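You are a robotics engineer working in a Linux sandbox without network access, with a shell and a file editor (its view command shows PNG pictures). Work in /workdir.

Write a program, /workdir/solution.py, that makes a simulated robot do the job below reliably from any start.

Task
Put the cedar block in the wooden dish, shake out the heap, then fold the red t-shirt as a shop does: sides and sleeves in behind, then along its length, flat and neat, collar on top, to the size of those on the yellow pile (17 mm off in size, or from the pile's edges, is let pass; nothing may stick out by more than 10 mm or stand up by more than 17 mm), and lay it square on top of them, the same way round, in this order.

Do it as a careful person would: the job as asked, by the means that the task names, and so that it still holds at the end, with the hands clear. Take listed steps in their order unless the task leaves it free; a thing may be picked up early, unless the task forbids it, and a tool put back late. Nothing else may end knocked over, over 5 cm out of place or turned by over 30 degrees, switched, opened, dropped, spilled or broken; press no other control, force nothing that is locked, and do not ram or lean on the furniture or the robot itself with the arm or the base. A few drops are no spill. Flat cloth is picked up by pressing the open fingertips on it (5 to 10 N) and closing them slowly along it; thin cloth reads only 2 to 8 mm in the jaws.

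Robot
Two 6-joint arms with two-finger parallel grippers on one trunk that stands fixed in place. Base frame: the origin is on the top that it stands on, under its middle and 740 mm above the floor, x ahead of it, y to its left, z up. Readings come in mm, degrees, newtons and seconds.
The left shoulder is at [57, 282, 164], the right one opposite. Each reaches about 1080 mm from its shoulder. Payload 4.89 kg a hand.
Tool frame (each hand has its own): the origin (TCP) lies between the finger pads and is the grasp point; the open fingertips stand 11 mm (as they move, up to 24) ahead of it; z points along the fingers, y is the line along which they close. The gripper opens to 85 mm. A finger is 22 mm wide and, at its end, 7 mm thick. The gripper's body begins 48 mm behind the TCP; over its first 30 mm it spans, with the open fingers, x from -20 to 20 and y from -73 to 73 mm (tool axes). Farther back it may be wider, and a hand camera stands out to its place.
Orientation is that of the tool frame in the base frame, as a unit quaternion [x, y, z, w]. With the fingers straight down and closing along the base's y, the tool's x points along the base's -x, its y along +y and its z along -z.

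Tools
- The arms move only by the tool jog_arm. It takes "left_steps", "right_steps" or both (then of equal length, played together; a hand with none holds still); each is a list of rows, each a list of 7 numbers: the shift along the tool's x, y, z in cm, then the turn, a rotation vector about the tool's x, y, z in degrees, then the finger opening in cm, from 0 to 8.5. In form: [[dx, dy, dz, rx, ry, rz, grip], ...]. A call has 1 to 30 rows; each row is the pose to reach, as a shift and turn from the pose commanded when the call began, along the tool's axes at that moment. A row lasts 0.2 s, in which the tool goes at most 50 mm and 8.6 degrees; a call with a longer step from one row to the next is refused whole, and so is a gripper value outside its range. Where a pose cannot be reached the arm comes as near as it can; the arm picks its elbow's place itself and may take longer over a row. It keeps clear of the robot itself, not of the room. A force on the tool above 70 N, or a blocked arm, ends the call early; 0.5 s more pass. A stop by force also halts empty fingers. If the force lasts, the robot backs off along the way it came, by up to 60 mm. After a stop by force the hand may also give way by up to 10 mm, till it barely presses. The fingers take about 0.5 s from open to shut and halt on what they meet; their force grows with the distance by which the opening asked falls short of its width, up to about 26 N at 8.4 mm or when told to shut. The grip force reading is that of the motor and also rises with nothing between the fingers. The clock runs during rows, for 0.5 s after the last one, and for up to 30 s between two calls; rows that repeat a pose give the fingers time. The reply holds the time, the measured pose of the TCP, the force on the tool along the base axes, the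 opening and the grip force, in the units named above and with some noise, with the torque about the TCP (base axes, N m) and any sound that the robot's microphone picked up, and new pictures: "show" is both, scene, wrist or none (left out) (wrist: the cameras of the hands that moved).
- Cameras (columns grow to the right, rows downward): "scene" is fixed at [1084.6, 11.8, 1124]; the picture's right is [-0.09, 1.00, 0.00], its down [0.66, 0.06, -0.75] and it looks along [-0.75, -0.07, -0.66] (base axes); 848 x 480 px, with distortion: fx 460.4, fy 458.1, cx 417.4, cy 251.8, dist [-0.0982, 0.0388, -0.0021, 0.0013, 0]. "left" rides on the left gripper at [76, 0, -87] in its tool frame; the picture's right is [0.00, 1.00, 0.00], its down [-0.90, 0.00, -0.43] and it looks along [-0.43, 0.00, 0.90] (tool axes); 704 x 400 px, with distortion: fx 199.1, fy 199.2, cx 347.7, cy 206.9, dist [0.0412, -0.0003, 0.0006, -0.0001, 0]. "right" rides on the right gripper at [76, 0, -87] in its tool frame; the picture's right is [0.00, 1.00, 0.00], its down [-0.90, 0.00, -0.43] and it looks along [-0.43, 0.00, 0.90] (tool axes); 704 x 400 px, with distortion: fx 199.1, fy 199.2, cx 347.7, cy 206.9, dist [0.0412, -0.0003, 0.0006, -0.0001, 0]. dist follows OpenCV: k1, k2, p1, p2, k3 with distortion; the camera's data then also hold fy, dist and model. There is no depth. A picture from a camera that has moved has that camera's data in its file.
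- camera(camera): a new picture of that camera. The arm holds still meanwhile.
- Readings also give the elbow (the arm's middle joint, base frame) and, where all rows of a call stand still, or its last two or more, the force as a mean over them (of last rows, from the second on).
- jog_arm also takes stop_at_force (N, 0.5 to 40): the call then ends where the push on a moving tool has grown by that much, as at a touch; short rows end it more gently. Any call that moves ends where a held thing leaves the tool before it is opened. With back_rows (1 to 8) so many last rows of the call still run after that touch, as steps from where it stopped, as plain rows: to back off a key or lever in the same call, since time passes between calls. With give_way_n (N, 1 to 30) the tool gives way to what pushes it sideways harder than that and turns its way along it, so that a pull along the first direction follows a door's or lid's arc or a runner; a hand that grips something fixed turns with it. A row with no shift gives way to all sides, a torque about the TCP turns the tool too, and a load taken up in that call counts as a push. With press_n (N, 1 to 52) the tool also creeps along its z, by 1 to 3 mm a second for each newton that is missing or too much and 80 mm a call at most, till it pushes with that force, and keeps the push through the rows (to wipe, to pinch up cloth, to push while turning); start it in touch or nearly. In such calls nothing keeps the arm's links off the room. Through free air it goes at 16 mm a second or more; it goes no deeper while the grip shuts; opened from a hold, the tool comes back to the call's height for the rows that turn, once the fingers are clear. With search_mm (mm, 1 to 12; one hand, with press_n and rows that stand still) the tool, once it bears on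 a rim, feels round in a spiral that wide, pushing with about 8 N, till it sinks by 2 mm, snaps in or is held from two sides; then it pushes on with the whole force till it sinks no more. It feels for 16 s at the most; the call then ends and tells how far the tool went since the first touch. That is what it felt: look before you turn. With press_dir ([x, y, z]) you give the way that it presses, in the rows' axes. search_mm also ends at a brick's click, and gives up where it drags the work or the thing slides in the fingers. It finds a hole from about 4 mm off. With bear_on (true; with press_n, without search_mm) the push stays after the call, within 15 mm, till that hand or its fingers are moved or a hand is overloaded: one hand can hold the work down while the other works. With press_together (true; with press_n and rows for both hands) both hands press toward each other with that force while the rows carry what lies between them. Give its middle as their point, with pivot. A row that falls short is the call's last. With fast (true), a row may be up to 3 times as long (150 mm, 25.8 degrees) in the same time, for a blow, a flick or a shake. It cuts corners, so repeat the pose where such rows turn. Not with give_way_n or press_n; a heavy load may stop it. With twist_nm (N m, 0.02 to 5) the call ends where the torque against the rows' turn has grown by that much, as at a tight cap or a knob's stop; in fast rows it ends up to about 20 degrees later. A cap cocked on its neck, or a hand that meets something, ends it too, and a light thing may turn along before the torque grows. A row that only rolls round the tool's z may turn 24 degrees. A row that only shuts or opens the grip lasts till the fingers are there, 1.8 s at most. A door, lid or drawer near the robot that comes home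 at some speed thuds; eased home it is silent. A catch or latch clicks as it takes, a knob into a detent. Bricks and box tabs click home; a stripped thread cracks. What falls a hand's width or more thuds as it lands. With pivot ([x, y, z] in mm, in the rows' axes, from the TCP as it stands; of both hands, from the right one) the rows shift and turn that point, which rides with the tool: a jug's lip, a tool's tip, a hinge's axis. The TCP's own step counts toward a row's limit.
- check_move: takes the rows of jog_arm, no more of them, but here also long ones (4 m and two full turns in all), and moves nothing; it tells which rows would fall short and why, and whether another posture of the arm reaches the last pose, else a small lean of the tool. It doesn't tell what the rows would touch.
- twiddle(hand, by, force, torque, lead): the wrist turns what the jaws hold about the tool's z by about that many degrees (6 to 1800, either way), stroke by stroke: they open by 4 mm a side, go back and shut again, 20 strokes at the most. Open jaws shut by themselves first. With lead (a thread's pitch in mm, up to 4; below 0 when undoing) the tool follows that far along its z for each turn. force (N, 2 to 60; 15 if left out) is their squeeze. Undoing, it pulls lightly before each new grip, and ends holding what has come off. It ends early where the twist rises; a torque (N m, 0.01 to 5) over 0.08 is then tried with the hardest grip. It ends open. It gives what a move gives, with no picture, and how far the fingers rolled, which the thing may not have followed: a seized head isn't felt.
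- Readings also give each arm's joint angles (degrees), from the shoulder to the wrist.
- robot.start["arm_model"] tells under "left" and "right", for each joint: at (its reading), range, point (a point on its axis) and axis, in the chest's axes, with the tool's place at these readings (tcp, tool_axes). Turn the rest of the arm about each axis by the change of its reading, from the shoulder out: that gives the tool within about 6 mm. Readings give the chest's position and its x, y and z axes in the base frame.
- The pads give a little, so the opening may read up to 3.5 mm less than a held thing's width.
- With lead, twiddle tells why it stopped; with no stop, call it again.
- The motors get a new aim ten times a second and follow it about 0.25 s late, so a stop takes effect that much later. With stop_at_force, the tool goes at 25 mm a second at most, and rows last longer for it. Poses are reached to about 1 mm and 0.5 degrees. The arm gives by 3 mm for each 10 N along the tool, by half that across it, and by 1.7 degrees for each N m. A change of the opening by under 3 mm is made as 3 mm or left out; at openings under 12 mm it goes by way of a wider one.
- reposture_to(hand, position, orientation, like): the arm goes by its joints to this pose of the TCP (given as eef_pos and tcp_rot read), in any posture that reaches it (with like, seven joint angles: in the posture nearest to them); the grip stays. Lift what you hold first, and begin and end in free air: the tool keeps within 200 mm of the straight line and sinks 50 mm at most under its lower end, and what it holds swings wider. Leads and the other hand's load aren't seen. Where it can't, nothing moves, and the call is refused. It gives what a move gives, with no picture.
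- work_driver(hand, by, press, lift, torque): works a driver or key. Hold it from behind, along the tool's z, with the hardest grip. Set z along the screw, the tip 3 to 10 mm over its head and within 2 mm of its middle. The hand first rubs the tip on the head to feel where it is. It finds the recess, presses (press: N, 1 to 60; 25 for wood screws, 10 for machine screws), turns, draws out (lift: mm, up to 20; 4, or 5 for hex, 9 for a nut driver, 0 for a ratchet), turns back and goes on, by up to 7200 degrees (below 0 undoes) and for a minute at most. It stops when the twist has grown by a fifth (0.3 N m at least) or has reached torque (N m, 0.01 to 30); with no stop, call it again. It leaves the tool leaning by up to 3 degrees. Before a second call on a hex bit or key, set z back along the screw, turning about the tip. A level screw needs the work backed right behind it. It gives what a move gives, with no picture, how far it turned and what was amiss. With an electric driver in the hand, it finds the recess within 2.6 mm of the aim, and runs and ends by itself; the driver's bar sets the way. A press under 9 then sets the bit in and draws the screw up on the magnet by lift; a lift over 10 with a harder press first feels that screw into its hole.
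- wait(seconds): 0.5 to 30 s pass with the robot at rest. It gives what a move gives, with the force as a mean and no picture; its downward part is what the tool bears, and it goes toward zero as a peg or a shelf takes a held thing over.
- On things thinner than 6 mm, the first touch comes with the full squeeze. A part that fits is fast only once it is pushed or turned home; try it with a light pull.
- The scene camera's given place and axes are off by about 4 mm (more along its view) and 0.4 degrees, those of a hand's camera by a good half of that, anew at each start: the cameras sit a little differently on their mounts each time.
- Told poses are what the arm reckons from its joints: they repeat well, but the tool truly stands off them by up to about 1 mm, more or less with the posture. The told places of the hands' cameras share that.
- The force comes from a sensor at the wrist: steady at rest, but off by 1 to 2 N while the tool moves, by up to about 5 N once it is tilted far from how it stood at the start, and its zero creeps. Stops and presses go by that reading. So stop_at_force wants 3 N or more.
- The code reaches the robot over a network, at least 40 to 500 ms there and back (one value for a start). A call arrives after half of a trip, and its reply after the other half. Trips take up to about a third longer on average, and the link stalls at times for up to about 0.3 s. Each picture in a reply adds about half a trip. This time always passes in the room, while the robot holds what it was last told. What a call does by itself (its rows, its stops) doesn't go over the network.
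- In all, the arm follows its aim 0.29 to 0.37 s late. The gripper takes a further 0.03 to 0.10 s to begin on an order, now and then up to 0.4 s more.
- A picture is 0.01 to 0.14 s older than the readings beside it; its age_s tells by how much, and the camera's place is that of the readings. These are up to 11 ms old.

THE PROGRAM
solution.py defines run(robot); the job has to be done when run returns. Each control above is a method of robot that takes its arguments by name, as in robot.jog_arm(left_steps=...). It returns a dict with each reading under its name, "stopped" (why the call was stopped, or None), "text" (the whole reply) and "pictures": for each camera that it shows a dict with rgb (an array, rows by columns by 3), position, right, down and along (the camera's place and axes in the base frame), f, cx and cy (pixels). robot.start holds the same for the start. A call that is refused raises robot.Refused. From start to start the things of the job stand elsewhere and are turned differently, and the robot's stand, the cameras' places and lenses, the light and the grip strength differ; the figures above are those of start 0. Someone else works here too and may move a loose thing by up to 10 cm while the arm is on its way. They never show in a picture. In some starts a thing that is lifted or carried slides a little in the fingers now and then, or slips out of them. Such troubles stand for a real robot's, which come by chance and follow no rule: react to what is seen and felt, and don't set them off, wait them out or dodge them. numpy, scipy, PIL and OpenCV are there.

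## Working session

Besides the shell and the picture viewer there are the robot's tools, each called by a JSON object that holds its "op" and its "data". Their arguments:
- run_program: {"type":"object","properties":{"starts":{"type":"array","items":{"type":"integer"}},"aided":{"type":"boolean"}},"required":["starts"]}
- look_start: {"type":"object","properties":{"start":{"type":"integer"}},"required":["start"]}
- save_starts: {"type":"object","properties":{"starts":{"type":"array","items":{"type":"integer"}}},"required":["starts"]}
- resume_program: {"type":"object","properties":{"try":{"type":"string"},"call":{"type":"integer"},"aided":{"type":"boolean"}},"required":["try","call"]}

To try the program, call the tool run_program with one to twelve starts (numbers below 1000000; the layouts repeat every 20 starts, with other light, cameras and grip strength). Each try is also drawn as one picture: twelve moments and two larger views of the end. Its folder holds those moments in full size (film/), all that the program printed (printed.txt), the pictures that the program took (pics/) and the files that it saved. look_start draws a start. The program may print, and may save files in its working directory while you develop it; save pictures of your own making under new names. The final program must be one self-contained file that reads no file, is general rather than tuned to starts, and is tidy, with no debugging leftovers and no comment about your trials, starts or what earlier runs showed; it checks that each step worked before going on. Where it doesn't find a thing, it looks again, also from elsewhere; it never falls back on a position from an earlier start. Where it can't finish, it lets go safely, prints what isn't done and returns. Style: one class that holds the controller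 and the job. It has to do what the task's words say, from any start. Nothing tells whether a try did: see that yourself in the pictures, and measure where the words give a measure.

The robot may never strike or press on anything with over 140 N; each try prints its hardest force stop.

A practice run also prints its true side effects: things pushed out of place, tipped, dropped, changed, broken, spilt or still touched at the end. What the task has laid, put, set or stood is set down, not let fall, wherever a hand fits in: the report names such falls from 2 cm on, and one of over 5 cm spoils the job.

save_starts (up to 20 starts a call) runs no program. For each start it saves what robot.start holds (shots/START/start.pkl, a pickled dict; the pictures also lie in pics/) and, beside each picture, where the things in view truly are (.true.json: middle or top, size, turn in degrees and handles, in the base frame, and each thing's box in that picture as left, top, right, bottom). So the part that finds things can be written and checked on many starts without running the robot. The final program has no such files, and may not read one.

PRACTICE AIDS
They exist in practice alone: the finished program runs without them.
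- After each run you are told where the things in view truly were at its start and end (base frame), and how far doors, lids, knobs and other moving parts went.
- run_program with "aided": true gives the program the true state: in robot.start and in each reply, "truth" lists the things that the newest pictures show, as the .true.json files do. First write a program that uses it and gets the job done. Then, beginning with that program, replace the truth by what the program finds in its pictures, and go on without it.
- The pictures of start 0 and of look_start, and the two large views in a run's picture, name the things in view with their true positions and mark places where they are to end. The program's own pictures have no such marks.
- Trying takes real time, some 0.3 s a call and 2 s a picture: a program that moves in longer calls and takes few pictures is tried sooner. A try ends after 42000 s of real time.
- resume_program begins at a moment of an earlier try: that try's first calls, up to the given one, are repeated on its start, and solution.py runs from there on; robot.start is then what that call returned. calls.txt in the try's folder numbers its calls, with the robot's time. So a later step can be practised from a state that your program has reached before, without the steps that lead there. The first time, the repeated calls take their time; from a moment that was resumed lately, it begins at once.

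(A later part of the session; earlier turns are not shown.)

```bash
cd /workdir && wc -l src/* dev/*.py dev/exp/* && cat src/a_head.py
```

```text
  244 src/a_head.py
  221 src/b_see.py
  457 src/c_job.py
  164 dev/base.py
    5 dev/build.py
   29 dev/calib.py
   30 dev/cam.py
   19 dev/draw.py
   57 dev/dry.py
   27 dev/e1.py
   31 dev/feas.py
   28 dev/fit.py
   18 dev/kin.py
   13 dev/lay.py
   16 dev/lg.py
    8 dev/lib.py
   14 dev/show.py
   73 dev/vis.py
   57 dev/wrap.py
    3 dev/exp/block.py
   34 dev/exp/calib.py
    7 dev/exp/d1.py
   12 dev/exp/d3.py
   71 dev/exp/foldlib.py
    4 dev/exp/unfold.py
 1642 total
"""Put the block in the dish, shake out the red t-shirt, fold it and lay it on the yellow pile.

Lengths are in mm and angles in degrees, in the base frame. A hand's pose is seven numbers:
the place of the fingertips (x, y, z), the yaw of the tool (the fingers close at right angles
to it), the lean of the wrist away from the upright (along x and y) and the finger opening.
"""
from contextlib import suppress
from types import SimpleNamespace

import cv2
import numpy as np
from scipy import ndimage
from scipy.spatial.transform import Rotation

HANDS = ("left", "right")


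def vec(*numbers):
    return np.array(numbers, float)


def heading(angle):
    angle = np.radians(angle)
    return np.stack([np.cos(angle), np.sin(angle)], -1)


def bearing(direction):
    return np.degrees(np.arctan2(direction[..., 1], direction[..., 0]))


def wrap(angle):
    return (angle + 180) % 360 - 180


def length(vector):
    return np.linalg.norm(vector, axis=-1)


def unit(vector):
    return vector / np.maximum(length(vector), 1e-9)[..., None]


def leftward(direction):
    return np.stack([-direction[..., 1], direction[..., 0]], -1)


def pose(place, height, yaw, opening=0.0, lean=(0.0, 0.0)):
    return vec(place[0], place[1], height, yaw, lean[0], lean[1], opening)


def changed(old, rise=0.0, shift=(0.0, 0.0), opening=None):
    return pose(old[:2] + shift, old[2] + rise, old[3], old[6] if opening is None else opening, old[4:6])


def along(corners, step):
    """Points spread evenly along a chain of corners."""
    points = []
    for a, b in zip(corners, corners[1:]):
        count = max(1, round(length(b - a) / step))
        points += [a + (b - a) * (k + 0.5) / count for k in range(count)]
    return np.array(points)


# ---------------------------------------------------------------------------- the arms

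SHOULDER = vec(60, -420, 164)
JOINT_RANGE = np.array([[-170, 170], [-95, 112], [2, 158], [-66, 273], [15, 165], [-175, 175]])
# Each link is a row of balls between two points of the arm:
# the points, the stretch between them that it covers, the radii at its ends, the count.
LINKS = {"foot": ((0, 1), (0, 1), (72, 72), 2), "shoulder": ((1, 2), (0, 1.07), (82, 93), 3),
         "upper arm": ((2, 3), (0.2, 0.53), (54, 64), 3), "elbow cap": ((2, 3), (0.69, 0.89), (74, 107), 3),
         "elbow": ((4, 3), (0, 0.6), (70, 70), 2), "forearm": ((4, 5), (0.15, 0.9), (52, 56), 7),
         "wrist": ((5, 6), (0, 0.8), (62, 75), 3), "knuckle": ((6, 7), (0.45, 0.96), (40, 51), 2),
         "hand": ((7, 8), (0.2, 1.3), (42, 38), 6), "camera": ((9, 9), (0, 0), (25, 25), 1),
         "fingers": ((10, 11), (0, 1), (22, 22), 2)}
BALL_MIX = np.array([np.eye(12)[a] * (1 - f) + np.eye(12)[b] * f
                     for (a, b), stretch, _, count in LINKS.values() for f in np.linspace(*stretch, count)])
BALL_RADIUS = np.concatenate([np.linspace(*radii, count) for _, _, radii, count in LINKS.values()])
BALL_LINK = np.repeat(np.arange(len(LINKS)), [link[3] for link in LINKS.values()])
LEANS = np.array([(x, y) for x in range(-56, 57, 8) for y in range(-56, 57, 8) if np.hypot(x, y) <= 57], float)
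HOVER = 22
HALF_WAY_DOWN = vec(0, 0, HOVER / 2, 0, 0, 0, 0)


def finger_reach(opening):
    """How far the fingertips stand ahead of the TCP."""
    return 24 - 57 * (1 - np.sqrt(1 - ((opening / 2 - 5) / 57) ** 2))


def tilting(lean):
    lean = np.radians(lean)
    return Rotation.from_rotvec(np.stack([-lean[..., 1], lean[..., 0], 0 * lean[..., 0]], -1)).as_matrix()


def tool_frames(poses):
    """TCP places and tool axes (as columns) of a list of poses."""
    upright = np.zeros((len(poses), 3, 3))
    upright[:, :2, 0] = -heading(poses[:, 3])
    upright[:, :2, 1] = heading(poses[:, 3] + 90)
    upright[:, 2, 2] = -1
    axes = tilting(poses[:, 4:6]) @ upright
    return poses[:, :3] - axes[..., 2] * finger_reach(poses[:, 6:]), axes


def arm_shape(hand, poses):
    """Balls that cover the arm in its elbow-up posture, and the room left to its joints' ends."""
    def dot(a, b):
        return (a * b).sum(1)

    tcp, axes = tool_frames(poses)
    side = -1 if hand == "left" else 1
    mirror, up = vec(1, side, 1), vec(0, 0, 1)
    tool_x, tool_z = axes[..., 0] * mirror, axes[..., 2] * mirror
    wrist = tcp * mirror - 242 * tool_z
    radius = np.maximum(length((wrist - SHOULDER)[:, :2]), 1)
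    pan = np.radians(bearing(wrist - SHOULDER)) - np.arcsin(np.minimum(134 / radius, 1))
    out = np.stack([np.cos(pan), np.sin(pan), 0 * pan], 1)
    inward = np.cross(up, out)
    knuckle = unit(np.cross(tool_z, inward))
    reach, rise = dot(wrist - 100 * knuckle - SHOULDER, out), (wrist - 100 * knuckle - SHOULDER)[:, 2]
    cosine = (reach ** 2 + rise ** 2 - 425 ** 2 - 392 ** 2) / (2 * 425 * 392)
    bend = np.arccos(np.clip(cosine, -1, 1))
    lift = np.arctan2(reach, rise) - np.arctan2(392 * np.sin(bend), 425 + 392 * np.cos(bend))
    joints = np.degrees(np.stack([
        pan, lift, bend, lift + bend + np.arctan2(knuckle[:, 2], dot(knuckle, out)),
        np.arccos(np.clip(dot(tool_z, inward), -1, 1)),
        np.arctan2(dot(np.cross(tool_x, knuckle), tool_z), -dot(tool_x, knuckle))], 1))
    joints[:, 5] += 360 * np.round((joints[:, 0] - side * poses[:, 3] - joints[:, 5]) / 360)
    room = 5 * np.minimum(joints - JOINT_RANGE[:, 0], JOINT_RANGE[:, 1] - joints).min(1)
    room = np.minimum.reduce([room, radius - 160, (0.96 - cosine) * 300])
    shoulder = SHOULDER + 0 * out
    elbow = shoulder + 425 * (np.sin(lift)[:, None] * out + np.cos(lift)[:, None] * up)
    chain = [shoulder - 100 * up, shoulder, shoulder + 138 * inward, elbow + 138 * inward, elbow,
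             shoulder + reach[:, None] * out + rise[:, None] * up, wrist - 100 * knuckle, wrist]
    on_tool = [(0, 0, -70), (76, 0, -87), (0, 42, -45), (0, -42, -45)]
    points = [p * mirror for p in chain] + [tcp + axes @ vec(*p) for p in on_tool]
    return (BALL_MIX @ np.stack(points, 1)).astype(np.float32), room


def ball_gap(balls, others, mine=slice(None), theirs=slice(None)):
    a, b = balls[..., mine, :], others[..., theirs, :]
    squares = (a * a).sum(-1)[..., None] + (b * b).sum(-1)[..., None, :] - 2 * a @ np.swapaxes(b, -1, -2)
    gaps = np.sqrt(np.maximum(squares, 0)) - (BALL_RADIUS[mine][:, None] + BALL_RADIUS[theirs]).astype(np.float32)
    return gaps.min((-1, -2))


def arm_room(hand, poses, table_edge):
    """The arm's balls and their least distance from its own body, the mast, the top and the room.

    The bench stands between a wall on the left and a pillar on the right.
    """
    balls, room = arm_shape(hand, poses)
    x, y, z = np.moveaxis(balls, -1, 0)
    behind = min(table_edge - 625, 0)
    wall = np.hypot(np.maximum(x - behind + 65, 0), np.maximum(477 - y, 0))
    pillar = np.hypot(np.maximum(x - behind - 70, 0), np.maximum(y + 532, 0))
    mast = np.minimum(np.hypot(x - 25 + 0.236 * z, y) - 28, length(balls - vec(0, 0, 50)) - 60)
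    moving = BALL_LINK >= 2
    gaps = [(np.minimum.reduce([wall, pillar, mast]) - BALL_RADIUS)[:, moving].min(1),
            (z - BALL_RADIUS)[:, moving & (BALL_LINK <= 7)].min(1) - 35,
            ball_gap(balls, balls, BALL_LINK >= 7, BALL_LINK <= 3), room]
    return balls, np.minimum.reduce(gaps)


def best_leans(hand, path, fixed, others, table_edge):
    """Lean the wrist along a path of poses, as little as keeps the arm clear of everything."""
    options = np.repeat(path[:, None], len(LEANS), 1)
    astray = length(LEANS - path[:, None, 4:6])
    options[..., 4:6] = LEANS
    balls, room = arm_room(hand, options.reshape(-1, 7), table_edge)
    balls = balls.reshape(len(path), len(LEANS), -1, 3)
    room = np.minimum(room.reshape(len(path), -1), ball_gap(balls, others[:, None]) - 8)
    cost = astray ** 2 / 10 + np.maximum(16 - room, 0) ** 2 * 4
    cost[fixed] = 1e4 * astray[fixed] ** 2
    change = length(LEANS[:, None] - LEANS)
    change = change ** 2 * np.where(change < 12, 0.3, 30)
    total, came_from = cost[0], []
    for row in cost[1:]:
        came_from.append((total + change).argmin(1))
        total = row + (total + change).min(1)
    picks = [total.argmin()]
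    for previous in came_from[::-1]:
        picks.append(previous[picks[-1]])
    leaned = path.copy()
    leaned[~fixed, 4:6] = ndimage.gaussian_filter1d(LEANS[picks[::-1]], 0.7, axis=0, mode="nearest")[~fixed]
    leaned[~fixed, 2] = np.maximum(leaned[:, 2], 3 + 15 * np.sin(np.radians(length(leaned[:, 4:6]))))[~fixed]
    return leaned


def pair_room(paths, table_edge):
    """The least clearance of the two arms, pose by pose."""
    (left, left_room), (right, right_room) = (arm_room(hand, paths[hand], table_edge) for hand in HANDS)
    return np.minimum.reduce([left_room, right_room, ball_gap(left, right) - 8])


def line_of(pair):
    """Bearing from the right hand's place to the left hand's; 90 is the natural one."""
    return wrap(bearing(pair[..., 0, :2] - pair[..., 1, :2]) - 90) + 90


def stance_options(places, height, yaws, pitches, opening):
    """For each place, the poses with any of its yaws and any lean about the fingers' line."""
    options = np.zeros((len(places), yaws.shape[1], len(pitches), 7))
    options[..., :2] = places[:, None, None]
    options[..., 2] = height + 9 * abs(np.sin(np.radians(pitches)))
    options[..., 3] = yaws[..., None]
    options[..., 4:6] = heading(yaws)[:, :, None] * pitches[:, None]
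    options[..., 6] = opening
    return options.reshape(len(places), -1, 7)


def cramp(room):
    return np.maximum(22 - room, 0) ** 2 / 8 + 1000 * (room < 4)


def best_stances(pairs, height, table_edge, twists=(0,), pitches=(0, 20, -20), opening=32):
    """For pairs of places: both hands' poses, closing across the line between them, and their cost."""
    options, balls, costs = [], [], []
    for index, hand in enumerate(HANDS):
        yaws = line_of(pairs)[:, None] + vec(*twists) - 180 * (hand == "left")
        options.append(stance_options(pairs[:, index], height, yaws, vec(*pitches), opening))
        shape, room = arm_room(hand, options[-1].reshape(-1, 7) + HALF_WAY_DOWN, table_edge)
        balls.append(shape.reshape(len(pairs), -1, len(BALL_RADIUS), 3))
        liking = (np.minimum(abs(vec(*twists)), 30)[:, None] / 10 + vec(*pitches) ** 2 / 40).ravel()
        costs.append(cramp(room).reshape(len(pairs), -1) + liking)
    total = costs[0][:, :, None] + costs[1][:, None] + cramp(ball_gap(balls[0][:, :, None], balls[1][:, None]) - 8)
    rows = np.arange(len(pairs))
    left, right = np.unravel_index(total.reshape(len(pairs), -1).argmin(1), total.shape[1:])
    return np.stack([options[0][rows, left], options[1][rows, right]], 1), total[rows, left, right]


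def spread(corners, counts):
    """Poses between corners, so many for each leg, with the first corner in front."""
    legs = [np.linspace(a, b, count + 1)[1:] for a, b, count in zip(corners, corners[1:], counts)]
    return np.vstack([corners[:1]] + legs)


def rows_needed(path, step, turn):
    tcp, axes = tool_frames(path)
    turns = Rotation.from_matrix(np.swapaxes(axes[:-1], 1, 2) @ axes[1:]).magnitude()
    need = np.maximum.reduce([length(np.diff(tcp, axis=0)) / step, np.degrees(turns) / turn,
                              abs(np.diff(path[:, 3])) / turn])
    return np.maximum(np.ceil(need - 1e-6), 1).astype(int)
```

```bash
cd /workdir && cat src/b_see.py
```

```text
# ---------------------------------------------------------------------------- the pictures

CELL = 2.0
CORNER = vec(-200, -780)
GRID = np.stack(np.meshgrid(np.arange(CORNER[0], 780, CELL), np.arange(CORNER[1], 560, CELL), indexing="ij"), -1)


def plan_view(picture, height):
    """A picture as seen from straight above on a level plane.

    Gives redness, yellowness and brightness, each relative to the bare top, and where it saw.
    """
    rays = np.dstack([GRID, np.full(GRID.shape[:2], float(height))]) - picture["position"]
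    depth = np.maximum(rays @ picture["along"], 1e-3)
    x, y = rays @ picture["right"] / depth, rays @ picture["down"] / depth
    k1, k2, p1, p2, k3 = picture["dist"]
    r2 = np.minimum(x * x + y * y, 6)
    gain = 1 + k1 * r2 + k2 * r2 ** 2 + k3 * r2 ** 3
    column = picture["cx"] + picture["f"] * (x * gain + 2 * p1 * x * y + p2 * (r2 + 2 * x * x))
    row = picture["cy"] + picture["fy"] * (y * gain + p1 * (r2 + 2 * y * y) + 2 * p2 * x * y)
    rgb = np.asarray(picture["rgb"])
    seen = (r2 < 6) & (column > 2) & (column < rgb.shape[1] - 3) & (row > 3) & (row < 0.75 * rgb.shape[0])
    column, row = (np.where(seen, a, -9).astype(np.float32) for a in (column, row))
    image = cv2.remap(rgb, column, row, cv2.INTER_LINEAR).astype(np.float32)
    logs = np.log(image + 6)
    colour = np.dstack([logs[..., 0] - logs[..., 1], logs[..., 1] - logs[..., 2], logs.mean(-1)])
    wood = colour[seen & (GRID[..., 0] < 650) & (abs(GRID[..., 1] + 100) < 550)]
    wood = wood[wood[:, 2] > np.percentile(wood[:, 2], 90) - 0.45]
    colour -= np.median(wood, 0)
    fingers = (row > 0.54 * rgb.shape[0]) & (colour[..., 2] < -1.0) & (colour[..., 0] < 0.1)
    return colour, seen & ~fingers


def cells(points):
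    return (np.asarray(points, float) - CORNER) / CELL


def sample(field, points):
    return ndimage.map_coordinates(field.astype(np.float32, copy=False), np.moveaxis(cells(points), -1, 0),
                                   order=1, mode="nearest")


def painted(outline):
    image = np.zeros(GRID.shape[:2], np.uint8)
    cv2.fillPoly(image, [np.round(cells(outline)[:, ::-1] * 8).astype(np.int32)], 1, shift=3)
    return image > 0


def depth_in(mask):
    """Distance from the mask's border: positive inside, negative outside."""
    inside, outside = (cv2.distanceTransform(m.astype(np.uint8), cv2.DIST_L2, 5) for m in (mask, ~mask))
    return np.where(mask, inside - 0.5, 0.5 - np.minimum(outside, 999)) * CELL


def patches(mask, least_area):
    """The connected parts of a mask with their holes filled, largest first."""
    mask = cv2.morphologyEx(mask.astype(np.uint8), cv2.MORPH_OPEN, np.ones((3, 3), np.uint8))
    count, labels, stats, _ = cv2.connectedComponentsWithStats(mask, connectivity=4)
    order = sorted(range(1, count), key=lambda k: -stats[k, cv2.CC_STAT_AREA])
    return [painted(border(labels == k)) for k in order if stats[k, cv2.CC_STAT_AREA] * CELL ** 2 >= least_area]


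def border(mask):
    """The mask's outline, running anticlockwise."""
    contours = cv2.findContours(mask.astype(np.uint8), cv2.RETR_EXTERNAL, cv2.CHAIN_APPROX_NONE)[0]
    points = CORNER + max(contours, key=len)[:, 0, ::-1] * CELL
    return points if cv2.contourArea(points.astype(np.float32), True) > 0 else points[::-1]


def tips(mask):
    """The places where the mask's outline turns outward sharply."""
    outline = ndimage.gaussian_filter1d(border(mask), 2, axis=0, mode="wrap")
    turn = wrap(bearing(np.roll(outline, -13, 0) - outline) - bearing(outline - np.roll(outline, 13, 0)))
    return outline[(turn > 30) & (turn == ndimage.maximum_filter1d(turn, 25, mode="wrap"))]


def inside(depth, place, margin):
    """The point nearest to a place that lies so far inside the mask."""
    points = GRID[depth >= min(margin, depth.max())]
    return points[length(points - place).argmin()]


def is_red(colour):
    return (colour[..., 0] > 0.30) & (colour[..., 1] < 0.05 + 0.25 * colour[..., 0])


def is_yellow(colour):
    return colour @ vec(-2, 1, 0.15) > 0.19


def rectangle(mask):
    """The box round a mask: its middle, the bearing of its long side and its size."""
    middle, (a, b), angle = cv2.minAreaRect(border(mask).astype(np.float32))
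    return SimpleNamespace(middle=vec(*middle), angle=angle if a > b else angle + 90, mask=mask,
                           size=vec(max(a, b), min(a, b)) + CELL)


def in_box(box, points):
    """Points as seen from a box: along its length and across it."""
    return (points - box.middle) @ np.stack([heading(box.angle), heading(box.angle + 90)], 1)


def best_box(mask, seen, size, slack):
    """The well-filled box of about the given size that lies wholly in view, if there is one."""
    boxes = [rectangle(patch) for patch in patches(mask & seen, 0.4 * size.prod())]
    boxes = [box for box in boxes if (abs(box.size - size) < slack).all() and in_view(box.mask, seen)
             and box.mask.sum() * CELL ** 2 > 0.75 * box.size.prod()]
    return min(boxes, key=lambda box: length(box.size - size), default=None)


def in_view(mask, seen):
    return (ndimage.binary_dilation(mask, iterations=3) & ~mask & ~seen).sum() < 40


def front_edge(first, second):
    """The top ends where two views from different places no longer agree on its plane."""
    band = (GRID[0, :, 1] > -400) & (GRID[0, :, 1] < -20)
    grains, both = [], True
    for picture in (first, second):
        colour, seen = plan_view(picture, 0)
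        grain = ndimage.gaussian_filter(colour[..., 2], (1, 3)) - ndimage.gaussian_filter(colour[..., 2], (4, 12))
        grains.append(grain[:, band])
        both = both & ndimage.binary_erosion(seen, iterations=6)[:, band]
    a, b = (g * both - (g * both).mean(1, keepdims=True) for g in grains)
    agreement = 2 * (a * b).sum(1) / ((a * a + b * b).sum(1) + 1e-9)
    usable = (GRID[:, 0, 0] > 330) & (both.mean(1) > 0.4)
    return GRID[np.argmax(np.cumsum((agreement - 0.6) * usable)), 0, 0]


# ---------------------------------------------------------------------------- the shirt's pattern

# Half of the flat shirt, as (up from the hem, out from the middle).
HEM, ARMPIT, CUFF_LOW, CUFF_TIP, SHOULDER_SEAM = vec(0, 148), vec(256, 148), vec(248, 184), vec(318, 241), vec(390, 136)
NECKLINE = np.array([(405, 94), (416, 64), (434, 51), (425, 0)], float)
MOTIF = vec(290, 0)
FLIP = vec(1, -1)


def both_halves(points):
    return np.vstack([points, points[::-1] * FLIP])


SHIRT = both_halves(np.vstack([HEM, ARMPIT, CUFF_LOW, CUFF_TIP, SHOULDER_SEAM, NECKLINE]))
TRUNK = both_halves(np.vstack([HEM, ARMPIT, SHOULDER_SEAM, NECKLINE]))
TOP_EDGE = both_halves(along(np.vstack([SHOULDER_SEAM, NECKLINE]), 10))
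HEM_EDGE = both_halves(along(np.vstack([vec(0, 0), HEM, vec(235, 148)]), 10))
TRUNK_EDGE = np.vstack([TOP_EDGE, HEM_EDGE])
FOLDED = both_halves(np.vstack([vec(205, 0), vec(205, 94), NECKLINE]))


def warp_terms(points):
    u, v = (points[..., 0] - 215) / 200, points[..., 1] / 200
    return np.stack([u, v, u * v, u * u, v * v], -1)


def placed(fit, points):
    """Where points of the pattern lie, for a fit (x, y, heading in radians, ten terms of warp)."""
    points = np.asarray(points, float)
    local = points - vec(215, 0) + warp_terms(points) @ fit[3:].reshape(2, 5).T
    up = heading(np.degrees(fit[2]))
    return fit[:2] + local[..., :1] * up + local[..., 1:] * leftward(up)


def fit_edge(depth, edge, fit, give=1.0):
    """Slide, turn and slightly warp a part of the pattern's outline onto the border of a mask."""
    terms, fit = warp_terms(edge), fit.copy()
    for reach, stiffness in ((30, 120), (20, 40), (20, 20), (12, 8), (12, 4), (8, 2.4), (8, 1.6), (6, 1.2), (6, 1.2)):
        points = placed(fit, edge)
        miss = sample(depth, points)
        normal = np.stack([sample(depth, points + d) - sample(depth, points - d) for d in 3 * np.eye(2)], -1) / 6
        up = heading(np.degrees(fit[2]))
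        jacobian = np.column_stack([normal, (normal * leftward(points - fit[:2])).sum(1) / 200,
                                    terms * (normal @ up)[:, None], terms * (normal @ leftward(up))[:, None]])
        weight = 1 / (1 + (miss / reach) ** 2)
        hold = np.r_[np.full(3, 0.01), np.full(10, stiffness / give)]
        step = np.linalg.solve(jacobian.T @ (jacobian * weight[:, None]) + np.diag(hold),
                               -jacobian.T @ (weight * miss) - hold * np.r_[0, 0, 0, fit[3:]])
        step[2] /= 200
        fit += step
    return fit


def match(depth, points, slack=8):
    return np.exp(-(sample(depth, points) / slack) ** 2).mean(-1)


def rigid(place, angle):
    return np.r_[place, np.radians(angle), np.zeros(10)]




def seeds(depth, outline, edge, anchor, count=5):
    """Unwarped fits that put one point of the pattern on the outline and best match an edge."""
    angles = np.arange(0, 360, 6)
    up = heading(angles)[:, None]
    points = np.vstack([edge[::2], vec(215, 0)]) - anchor
    points = outline[:, None, None] + points[:, :1] * up + points[:, 1:] * leftward(up)
    score = match(depth, points[:, :, :-1], 14) * (sample(depth, points[:, :, -1]) > -40)
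    score *= score == ndimage.maximum_filter(score, 7, mode="wrap")
    best = zip(*np.unravel_index(np.argsort(-score, None)[:count], score.shape))
    return [rigid(points[i, k, -1], angles[k]) for i, k in best]


def read_shirt(colour, mask):
    """Fit the pattern to the cloth, and tell how well its top and its hem match and which face is up."""
    depth, outline = depth_in(mask), border(mask)[::5]
    starts = [fit for edge, anchor in ((HEM_EDGE, vec(0, 0)), (TRUNK_EDGE, vec(0, 0)), (TRUNK_EDGE, NECKLINE[-1]))
              for fit in seeds(depth, outline, edge, anchor)]
    motif = (colour[..., 1] - colour[..., 0] > 0.1) & (depth > 6)
    readings = []
    for start in starts:
        fit = fit_edge(depth, TRUNK_EDGE, start)
        whole = painted(placed(fit, along(np.vstack([SHIRT, SHIRT[0]]), 25)))
        shirt = SimpleNamespace(mask=mask, depth=depth, fit=fit, face_up=motif.sum() * CELL ** 2 > 500,
                                top=match(depth, placed(fit, TOP_EDGE)), hem=match(depth, placed(fit, HEM_EDGE)),
                                overlap=(whole & mask).sum() / (whole | mask).sum(), warp=length(fit[3:]))
        astray = length(GRID[motif].mean(0) - placed(fit, MOTIF)) if shirt.face_up else 0
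        shirt.score = shirt.top / 2 + shirt.hem + shirt.overlap - shirt.warp / 200 - min(max(astray - 30, 0) / 150, 0.5)
        readings.append(shirt)
    return max(readings, key=lambda shirt: shirt.score)
```

```bash
cd /workdir && cat src/c_job.py
```

```text
# ---------------------------------------------------------------------------- the job

PARKED = {"left": pose((520, 420), 280, 0, 85), "right": pose((470, -300), 280, 0, 85)}
ASIDE = {"left": pose((520, 570), 280, 0, 85), "right": pose((480, -520), 280, 0, 85)}
PILE_SIZE, PILE_TOP = vec(229, 189), 42
DISH_SIZE, DISH_FLOOR = vec(160, 110), 6
BLOCK_SIZE, BLOCK_HEIGHT = vec(65, 35), 18
ROPE = np.array([(0, 40), (200, 120), (440, 60), (440, -60), (200, -120), (0, -40)], float)


def other(hand):
    return HANDS[hand == "left"]


class ShirtFolder:
    def __init__(self, robot):
        self.robot = robot
        self.reply = robot.start
        self.at = {hand: self.measured(hand) for hand in HANDS}
        self.edge = 650.0
        self.pile = self.dish = None
        self.holding = ()
        self.ends = []
        self.luck = np.random.default_rng(0)

    # ------------------------------------------------------------------------ moving

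    def measured(self, hand):
        axes = Rotation.from_quat(self.reply[hand + "_tcp_rot"]).as_matrix()
        lean = -unit(axes[:2, 2]) * np.degrees(np.arccos(np.clip(-axes[2, 2], -1, 1)))
        joints = self.reply[hand + "_joint angles"]
        rough = (joints[0] - joints[6]) * (1 if hand == "right" else -1)
        yaw = rough + wrap(bearing(-(tilting(lean).T @ axes)[:2, 0]) - rough)
        opening = min(self.opening(hand), 85) * (self.opening(hand) > 12)
        return np.r_[self.reply[hand + "_eef_pos"] + axes[:, 2] * finger_reach(opening), yaw, lean, opening]

    def opening(self, hand):
        return self.reply[hand + "_opening"]

    def plan(self, goals, step=45, exact=""):
        """Rows through each hand's list of poses, and the least clearance on the way.

        The wrists lean as they need to, except where exact says: at the "end" or in "all" rows.
        """
        count = max(len(poses) for poses in goals.values())
        corners = {hand: np.array(([self.at[hand]] + list(goals.get(hand, [self.at[hand]] * count)))) for hand in HANDS}
        counts = np.maximum(*(rows_needed(corners[hand], step, 7.5) for hand in HANDS))
        paths = {hand: spread(corners[hand], counts) for hand in HANDS}
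        for hand in goals:
            paths[hand][1:, 6] = np.repeat(corners[hand][1:, 6], counts)
        fixed = np.zeros(counts.sum() + 1, bool)
        fixed[[0, -1]] = True, exact == "end"
        for hand in goals:
            if exact != "all" and pair_room(paths, self.edge)[~fixed].min(initial=99) < 12:
                others = arm_shape(other(hand), paths[other(hand)])[0]
                paths[hand] = best_leans(hand, paths[hand], fixed, others, self.edge)
        counts = np.maximum(*(rows_needed(paths[hand], max(step + 1, 47), 8) for hand in HANDS))
        paths = {hand: spread(paths[hand], counts) for hand in HANDS}
        room = pair_room(paths, self.edge)
        return {hand: paths[hand][1:] for hand in goals}, room.min() - min(room[0], 0)

    def play(self, paths, room, **options):
        """Send planned rows to the arms. Tells whether they ended at a touch that was asked for."""
        if room < -6:
            raise RuntimeError("the arms have no room for a move")
        count = max(len(path) for path in paths.values())
        most = 29 if max(np.ptp(path[:, 3]) for path in paths.values()) < 140 else 18
        for rows in np.array_split(np.arange(count), -(-count // most)):
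            steps = {}
            for hand, path in paths.items():
                tcp, axes = tool_frames(path[rows])
                back = Rotation.from_quat(self.reply[hand + "_tcp_rot"]).inv()
                shifts = back.apply(tcp - self.reply[hand + "_eef_pos"])
                turns = (back * Rotation.from_matrix(axes)).as_rotvec(degrees=True)
                steps[hand + "_steps"] = np.column_stack([shifts / 10, turns, path[rows, 6] / 10])
            if any(length(step[0, :3]) > 4.9 or length(step[0, 3:6]) > 8.4 for step in steps.values()):
                steps = {name: np.vstack([step[0] * ([0.5] * 6 + [1]), step]) for name, step in steps.items()}
            self.reply = self.robot.jog_arm(**{name: step.tolist() for name, step in steps.items()}, **options)
            short = False
            for hand, path in paths.items():
                self.at[hand] = path[rows[-1]]
                behind = length(tool_frames(path[rows[-1:]])[0][0] - self.reply[hand + "_eef_pos"]) > 15
                if self.reply["stopped"] or behind:
                    self.at[hand] = self.measured(hand)
                    self.at[hand][6] *= hand not in self.holding
                    short = True
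            if self.reply["stopped"] and "stop_at_force" in options:
                return True
            if short:
                raise RuntimeError(self.reply["stopped"] or "an arm fell short of its pose")
        return False

    def move(self, goals, step=45, exact="", **options):
        return self.play(*self.plan(goals, step, exact), **options)

    def travel(self, goals, exact=""):
        """Rise, cross over and come down to a pose for each hand, the hands taking turns if they must."""
        up = {hand: changed(self.at[hand], max(125 - self.at[hand][2], 0)) for hand in goals}
        over = {hand: changed(goal, max(125 - goal[2], 0)) for hand, goal in goals.items()}
        parked = {hand: changed(PARKED[hand], opening=goal[6]) for hand, goal in goals.items()}
        detours = [[]] + [[{**up, hand: over[hand]}] for hand in goals if len(goals) > 1] + [[parked]]
        detours += [[{**up, hand: parked[hand]}, {**over, hand: parked[hand]}] for hand in goals if len(goals) > 1]
        plans = []
        for detour in detours:
            stops = [self.at, up] + detour + [over, goals]
            stops = [b for a, b in zip(stops, stops[1:]) if any(abs(a[hand] - b[hand]).max() > 0.1 for hand in goals)]
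            if not stops:
                return
            plans.append(self.plan({hand: [stop[hand] for stop in stops] for hand in goals}, exact=exact))
            if plans[-1][1] > 0:
                break
        self.play(*max(plans, key=lambda plan: plan[1]))

    # ------------------------------------------------------------------------ looking

    def picture(self, hand):
        return self.robot.camera(camera=hand)["pictures"][hand]

    def look(self, hand, place, height):
        """A picture from so high above a place, with the other hand out of the way."""
        view = pose(place + vec(60, 0), height, 0, 85, (8, 0))
        clear = ASIDE if (place[1] > 0) == (hand == "right") and abs(place[1]) > 40 else PARKED
        with suppress(RuntimeError):
            self.travel({hand: view, other(hand): clear[other(hand)]})
        return self.picture(hand)

    def search(self, name, find, hand, place, height):
        """Look for a thing from above a place, then from other places."""
        for shift in ((0, 0, 0), (-70, 70, 40), (-70, -90, 40), (50, 0, 70)):
            found = find(self.look(hand, place + shift[:2], height + shift[2]))
            if found is not None:
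                return found
        raise RuntimeError(f"the {name} is not to be seen")

    def on_table(self, picture, height):
        colour, seen = plan_view(picture, height)
        return colour, seen, GRID[..., 0] < self.edge + 25

    def find_pile(self, picture):
        colour, seen, table = self.on_table(picture, PILE_TOP - 8)
        pile = best_box(is_yellow(colour) & table, seen, PILE_SIZE, 35)
        if pile is not None:
            ahead, aside = np.moveaxis(in_box(pile, GRID), -1, 0)
            near, far = (colour[..., 2][(abs(ahead - end) < 22) & (abs(aside) < 45)].std() for end in (72, -72))
            pile.angle += 180 * (far > near)
        return pile

    def find_dish(self, picture):
        colour, seen, table = self.on_table(picture, 20)
        return best_box((colour @ vec(-2, 1, 0.5) < -0.33) & table, seen, DISH_SIZE, 22)

    def find_block(self, picture):
        """The block, and the height of what it stands on: the pile, the dish or the top."""
        for support, floor in ((self.pile, PILE_TOP), (self.dish, DISH_FLOOR), (None, 0)):
            colour, seen, table = self.on_table(picture, floor + BLOCK_HEIGHT - 3)
            block = best_box((colour[..., 0] > 0.33) & table, seen, BLOCK_SIZE, 21)
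            if block is not None and (support is None or (abs(in_box(support, block.middle)) < support.size / 2).all()):
                block.floor = floor
                return block
        return None

    def find_cloth(self, picture):
        colour, seen, table = self.on_table(picture, 3)
        found = patches(ndimage.binary_closing(is_red(colour) & seen & table, iterations=2), 9000)
        if not found:
            return None
        cloth = read_shirt(colour, found[0])
        cloth.middle, cloth.whole = GRID[cloth.mask].mean(0), in_view(cloth.mask, seen)
        return cloth

    def see_shirt(self):
        cloth = self.search("shirt", self.find_cloth, "right", vec(self.edge - 270, -120), 470)
        if not cloth.whole:
            place = np.clip(cloth.middle + (30, 0), (170, -300), (520, 30))
            cloth = self.search("shirt", self.find_cloth, "right", place, 480)
        return cloth

    def survey(self):
        self.travel({"left": pose((500, 250), 420, 0, 85, (8, 0)), "right": pose((430, -300), 470, 0, 85, (6, 0))})
        first, from_left = self.picture("right"), self.picture("left")
        self.travel({"right": pose((540, -160), 470, 0, 85, (6, 0))})
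        self.edge = front_edge(first, self.picture("right"))
        self.dish = self.find_dish(first) or self.search("dish", self.find_dish, "right", vec(self.edge - 170, -460), 350)
        self.pile = self.find_pile(from_left) or self.search("pile", self.find_pile, "left", vec(self.edge - 170, 230), 380)

    # ------------------------------------------------------------------------ the block

    def one_hand_stance(self, hand, places, height, yaws, opening):
        """For each place, the hand's best pose there while the other is aside, and its cost."""
        pitches = vec(0, 12, -12, 24, -24, 34, -34)
        options = stance_options(places, height, np.tile(yaws, (len(places), 1)), pitches, opening)
        balls, room = arm_room(hand, options.reshape(-1, 7) + HALF_WAY_DOWN, self.edge)
        room = np.minimum(room, ball_gap(balls, arm_shape(other(hand), ASIDE[other(hand)][None])[0]) - 8)
        cost = cramp(room).reshape(len(places), -1) + length(options[..., 4:6]) ** 2 / 40 + abs(options[..., 3]) / 90
        return options[np.arange(len(places)), cost.argmin(1)], cost.min(1)

    def grip_on(self, box, height, opening):
        yaws = wrap(2 * box.angle) / 2 + vec(0, 180, -180)
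        return self.one_hand_stance("right", box.middle[None], height, yaws, opening)[0][0]

    def move_block(self):
        block = self.search("block", self.find_block, "right", self.pile.middle, 260)
        for _ in range(3):
            grip = self.grip_on(block, block.floor + 5, 60)
            self.travel({"left": ASIDE["left"], "right": changed(grip, 60)}, "end")
            before, block = block, self.find_block(self.picture("right")) or block
            if length(block.middle - before.middle) < 15:
                break
        grip = self.grip_on(block, block.floor + 5, 60)
        self.travel({"right": changed(grip, 30)}, "end")
        self.move({"right": [grip]}, 12, "all", stop_at_force=8)
        self.move({"right": [changed(self.at["right"], opening=0)]}, exact="all")
        self.holding = ("right",)
        self.check_grip("block", 12)
        for _ in range(4):
            down = self.grip_on(self.dish, DISH_FLOOR, 0)
            self.travel({"right": changed(down, 120, 85 * heading(down[3]))})
            self.check_grip("block", 12)
            before, self.dish = self.dish, self.find_dish(self.picture("right")) or self.dish
            if length(self.dish.middle - before.middle) > 20:
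                continue
            down = self.grip_on(self.dish, DISH_FLOOR, 0)
            self.move({"right": [changed(down, 70), changed(down, 30)]}, 30, "end")
            self.move({"right": [changed(down, -2)]}, 4, "all", stop_at_force=4)
            if self.at["right"][2] < DISH_FLOOR + 14:
                break
        self.release(self.opening("right") + 14)

    # ------------------------------------------------------------------------ holding cloth

    def check_grip(self, name="cloth", least=1.0):
        for hand in self.holding:
            if self.opening(hand) < least:
                raise RuntimeError(f"the {name} is not in the {hand} hand")

    def release(self, opening=20, away=(0, 0)):
        hands, self.holding = self.holding, ()
        self.move({hand: [changed(self.at[hand], opening=opening)] * 2 + [changed(self.at[hand], 50, away, opening)]
                   for hand in hands}, 30)

    def pinch(self, stance):
        """Press the open fingertips on the cloth and close them along it."""
        self.travel({**{hand: ASIDE[hand] for hand in HANDS}, **{h: changed(p, HOVER) for h, p in stance.items()}}, "end")
        steps = ((12, None), (6, None), (2, None), (0, None), (0, None), (0, 23), (0, 13), (0, 0), (0, 0))
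        self.move({hand: [changed(goal, rise, opening=opening) for rise, opening in steps]
                   for hand, goal in stance.items()}, exact="all")
        self.holding = tuple(stance)
        self.check_grip()

    def hold(self):
        """The held edge: its middle (x, y, z), the bearing of the line between the hands, and its width."""
        pair = np.array([self.at[hand][:3] for hand in self.holding])
        if len(pair) == 1:
            return np.r_[pair[0], 90, 0]
        return np.r_[pair.mean(0), line_of(pair), length(pair[0, :2] - pair[1, :2])]

    def carried(self, stops):
        """The hands' poses that take the held edge through stops, given as hold() gives them."""
        now = self.hold()
        stops = np.vstack([now, stops])
        if len(self.holding) == 1:
            stops[:, 3:] = now[3:]
        stops = spread(stops, np.maximum(np.ceil(abs(np.diff(stops[:, 3])) / 18), 1).astype(int))[1:]
        return {hand: [pose(stop[:2] + (0.5 if hand == "left" else -0.5) * stop[4] * heading(stop[3]), stop[2],
                            self.at[hand][3] + stop[3] - now[3]) for stop in stops] for hand in self.holding}

    def carry(self, stops, step=45, **options):
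        self.move(self.carried(stops), step, **options)
        self.check_grip()

    def hang(self, height, width=None):
        """Lift the cloth clear over the middle of the top, pull it taut between two hands and shake it."""
        start = self.hold()
        aside = {("left",): -10, ("right",): -130}.get(self.holding, -100)
        hanging = vec(min(self.edge - 130, 450), aside, height, 90, width or start[4])
        self.carry([start + (0, 0, 70, 0, 0), (start + hanging) / 2 + (0, 0, 90, 0, 0), hanging])
        if len(self.holding) == 2 and not width:
            self.carry([np.r_[hanging[:4], 520]], 16, stop_at_force=3)
            hanging = self.hold() - (0, 0, 0, 0, 12)
        jerks = [(0, 0, 50), (0, 0, -35), (0, 0, -35), (40, 0, 50), (-30, 0, -35), (-30, 0, -35), (30, 0, 40)]
        self.carry([hanging] + [hanging + (*jerk, 0, 0) for jerk in jerks] + [hanging] * 4, 140, fast=True)

    def plan_lay(self, cloth, later, width, side=1):
        """Where to end a lay (best first), so that the cloth lies free and can be reached later.

        The cloth's outline and the later pairs of places (each a list of choices) are given as
        (out from the held edge, along it toward the left hand).
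        """
        taken = self.pile.mask | self.dish.mask | (GRID[..., 0] < 10)
        for foot, radius in (((-7, 0), 70), ((60, 420), 90), ((60, -420), 90)):
            taken = taken | (length(GRID - foot) < radius)
        free = depth_in(~taken)
        deep = cloth[:, 0].max()
        points = np.vstack([along(np.vstack([cloth, cloth[0]]), 35), along(np.array([(0, 0), (deep, 0)]), 70)])
        ends = np.array([(0, width / 2), (0, -width / 2)])
        tasks = [([ends + (share * (deep + 130), 0)], share * deep + 7) for share in (0, 1, 0.5, 0.2)]
        tasks += [(choices, 0) for choices in later]

        def laid(lays, local):
            line = heading(lays[:, None, 2])
            return lays[:, None, :2] - side * leftward(line) * local[:, :1] + line * local[:, 1:]

        def best(lays):
            cost = np.zeros(len(lays))
            for drag, weight, overhang in ((0, 1, 1), (70, 0.2, 0.03)):
                where = laid(lays, points + (drag, 0))
                cost += weight * (np.maximum(30 - sample(free, where), 0) ** 2).sum(1) / 100
                cost += overhang * (np.maximum(where[..., 0] - self.edge + 25, 0) ** 2).sum(1) / 100
            cost += (length(laid(lays, points).mean(1) - (self.edge - 280, -140)) / 100) ** 2
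            for count, (choices, height) in enumerate(tasks):
                keep = np.argsort(cost)[:900 // (count + 1)]
                lays, cost = lays[keep], cost[keep]
                pitches = (0, 24, -24) if height < 20 else (0, 22, -22, 44, -44)
                cost += np.min([best_stances(laid(lays, np.array(pair, float)), height, self.edge, (0,), pitches)[1]
                                for pair in choices], 0)
            return lays[np.argsort(cost)]

        def lattice(*axes):
            return np.stack(np.meshgrid(*axes), -1).reshape(-1, 3).astype(float)

        rough = best(lattice(np.arange(60, 620, 45), np.arange(-400, 200, 45), np.arange(-30, 211, 15)))
        fine = best(rough[0] + lattice(np.arange(-24, 25, 12), np.arange(-24, 25, 12), (-7, 0, 7)))
        return np.vstack([fine[:2], rough[:12]])

    def lay(self, cloth, later=(), side=1):
        """Lower the hanging cloth while drawing it over the top, and let go."""
        width = self.hold()[4]
        deep = cloth[:, 0].max()
        for x, y, line in self.plan_lay(cloth, later, max(width, 130), side):
            out = -side * leftward(heading(line))
            stops = [np.r_[(x, y) + out * far, height, line, width]
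                     for far, height in ((deep + 130, deep + 25), (22, 20), (0, 7))]
            if self.plan(self.carried(stops))[1] > 2:
                break
        self.carry([stops[0]] * 3, 35)
        self.carry(stops[1:], 35)
        self.ends = [self.at[hand][:2] for hand in self.holding]
        self.release(away=-8 * out)

    # ------------------------------------------------------------------------ shaking out

    def draw_out(self, shirt):
        """Pick the heap up by one of its tips, shake it and draw it out over the top."""
        corners = tips(shirt.mask)
        places = np.array([inside(shirt.depth, corner, 12) for corner in corners])
        liking = length(corners - (self.edge - 250, -140)) / 15 - length(corners - shirt.middle) / 10
        choices = []
        for hand, yaws in (("left", np.arange(-120, 31, 30)), ("right", np.arange(-30, 121, 30))):
            stances, cost = self.one_hand_stance(hand, places, 0.5, yaws, 44)
            cost += liking + self.luck.normal(0, 1, len(cost))
            choices.append((cost.min(), hand, stances[cost.argmin()]))
        _, hand, stance = min(choices, key=lambda choice: choice[0])
        self.pinch({hand: stance})
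        self.hang(490)
        self.lay(ROPE, [[[(0, 0), (420, 0)], [(420, 0), (0, 0)]]])

    def stance_for(self, pair, twists=(0, 30, -30)):
        stances, cost = best_stances(np.array([pair], float), 0.5, self.edge, twists, (0, 12, -12, 24, -24))
        return dict(zip(HANDS, stances[0])), cost[0]

    def open_up(self, shirt):
        """Take cloth that shows no known edge by an end that was held last and the tip farthest from there."""
        corners = tips(shirt.mask)
        ends = [corners[length(corners - end).argmin()] for end in self.ends]
        if len(ends) == 1:
            far = corners[length(corners - ends[0]).argmax()]
        else:
            far = corners[abs((corners - ends[0]) @ leftward(unit(ends[1] - ends[0]))).argmax()]
        choices = []
        for end in ends:
            pair = [inside(shirt.depth, place, 12) for place in (end, far)]
            bias = self.luck.uniform(0, 10) + max(220 - length(end - far), 0)
            choices += [(stance, cost + bias) for stance, cost in map(self.stance_for, (pair, pair[::-1]))]
        stance, cost = min(choices, key=lambda choice: choice[1])
        if cost > 900:
            return self.draw_out(shirt)
        self.pinch(stance)
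        self.hang(470)
        half = self.hold()[4] / 2
        deep = np.clip(560 - half, 330, 430)
        self.lay(np.array([(0, half + 20), (deep, 150), (deep, -150), (0, -half - 20)]))

    def relay(self, shirt, by_top):
        """Take the shirt by its shoulders or its hem and lay it anew.

        It ends face up with the collar toward the robot, or face down with the hem toward it.
        Where that would cross the arms, it is laid sideways so that the hands can change places.
        """
        held = vec(384, 118) if by_top else vec(14, 134)
        pair = [inside(shirt.depth, place, 13) for place in placed(shirt.fit, [held, held * FLIP])]
        pair = pair[::-1] if shirt.face_up else pair
        (stance, cost), (crossed, crossed_cost) = self.stance_for(pair), self.stance_for(pair[::-1])
        right_way = cost < 900 or cost < crossed_cost
        if min(cost, crossed_cost) > 900:
            return self.draw_out(shirt)
        self.pinch(stance if right_way else crossed)
        self.hang(440)
        cloth = (SHIRT - (held[0], 0)) * (-1 if by_top else 1, 1)
        shoulders = np.array([(0, 118), (0, -118)]) + (0 if by_top else 370, 0)
        if not right_way:
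            later = [[shoulders[::-1]]]
        elif by_top:
            later = [[[(0, v), (372, v)], [(372, v), (0, v)]] for v in (85, -85)] + [[[(180, 70), (180, -70)]]]
        else:
            later = [[shoulders]]
        self.lay(cloth, later)
        return right_way and by_top

    def shake_out(self):
        ready = False
        for _ in range(9):
            try:
                shirt = self.see_shirt()
                if ready and shirt.face_up and min(shirt.top, shirt.hem) > 0.8:
                    return shirt
                ready = False
                if shirt.top > 0.7 and shirt.overlap > 0.78:
                    ready = self.relay(shirt, True)
                elif shirt.hem > 0.68:
                    self.relay(shirt, False)
                elif self.ends:
                    self.open_up(shirt)
                else:
                    self.draw_out(shirt)
            except RuntimeError as trouble:
                self.recover(trouble)
        raise RuntimeError("the shirt does not come to lie flat")

    def recover(self, trouble):
        """Set down whatever is still in the hands after a step went wrong."""
        print("setback:", trouble)
        empty = [hand for hand in self.holding if self.opening(hand) < 1]
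        self.holding = tuple(hand for hand in self.holding if hand not in empty)
        if self.holding and self.hold()[2] > 60:
            if empty:
                self.travel({hand: ASIDE[hand] for hand in empty})
            self.hang(490)
            self.lay(ROPE)
        elif self.holding or empty:
            self.holding += tuple(empty)
            self.release()

    def clear_pile(self):
        for _ in range(5):
            try:
                self.move_block()
            except RuntimeError as trouble:
                print("setback:", trouble)
                if self.holding:
                    self.release(60)
            self.dish = self.search("dish", self.find_dish, "right", self.dish.middle, 240)
            block = self.find_block(self.picture("right"))
            if block is not None and block.floor == DISH_FLOOR:
                return
        raise RuntimeError("the block is not in the dish")
```

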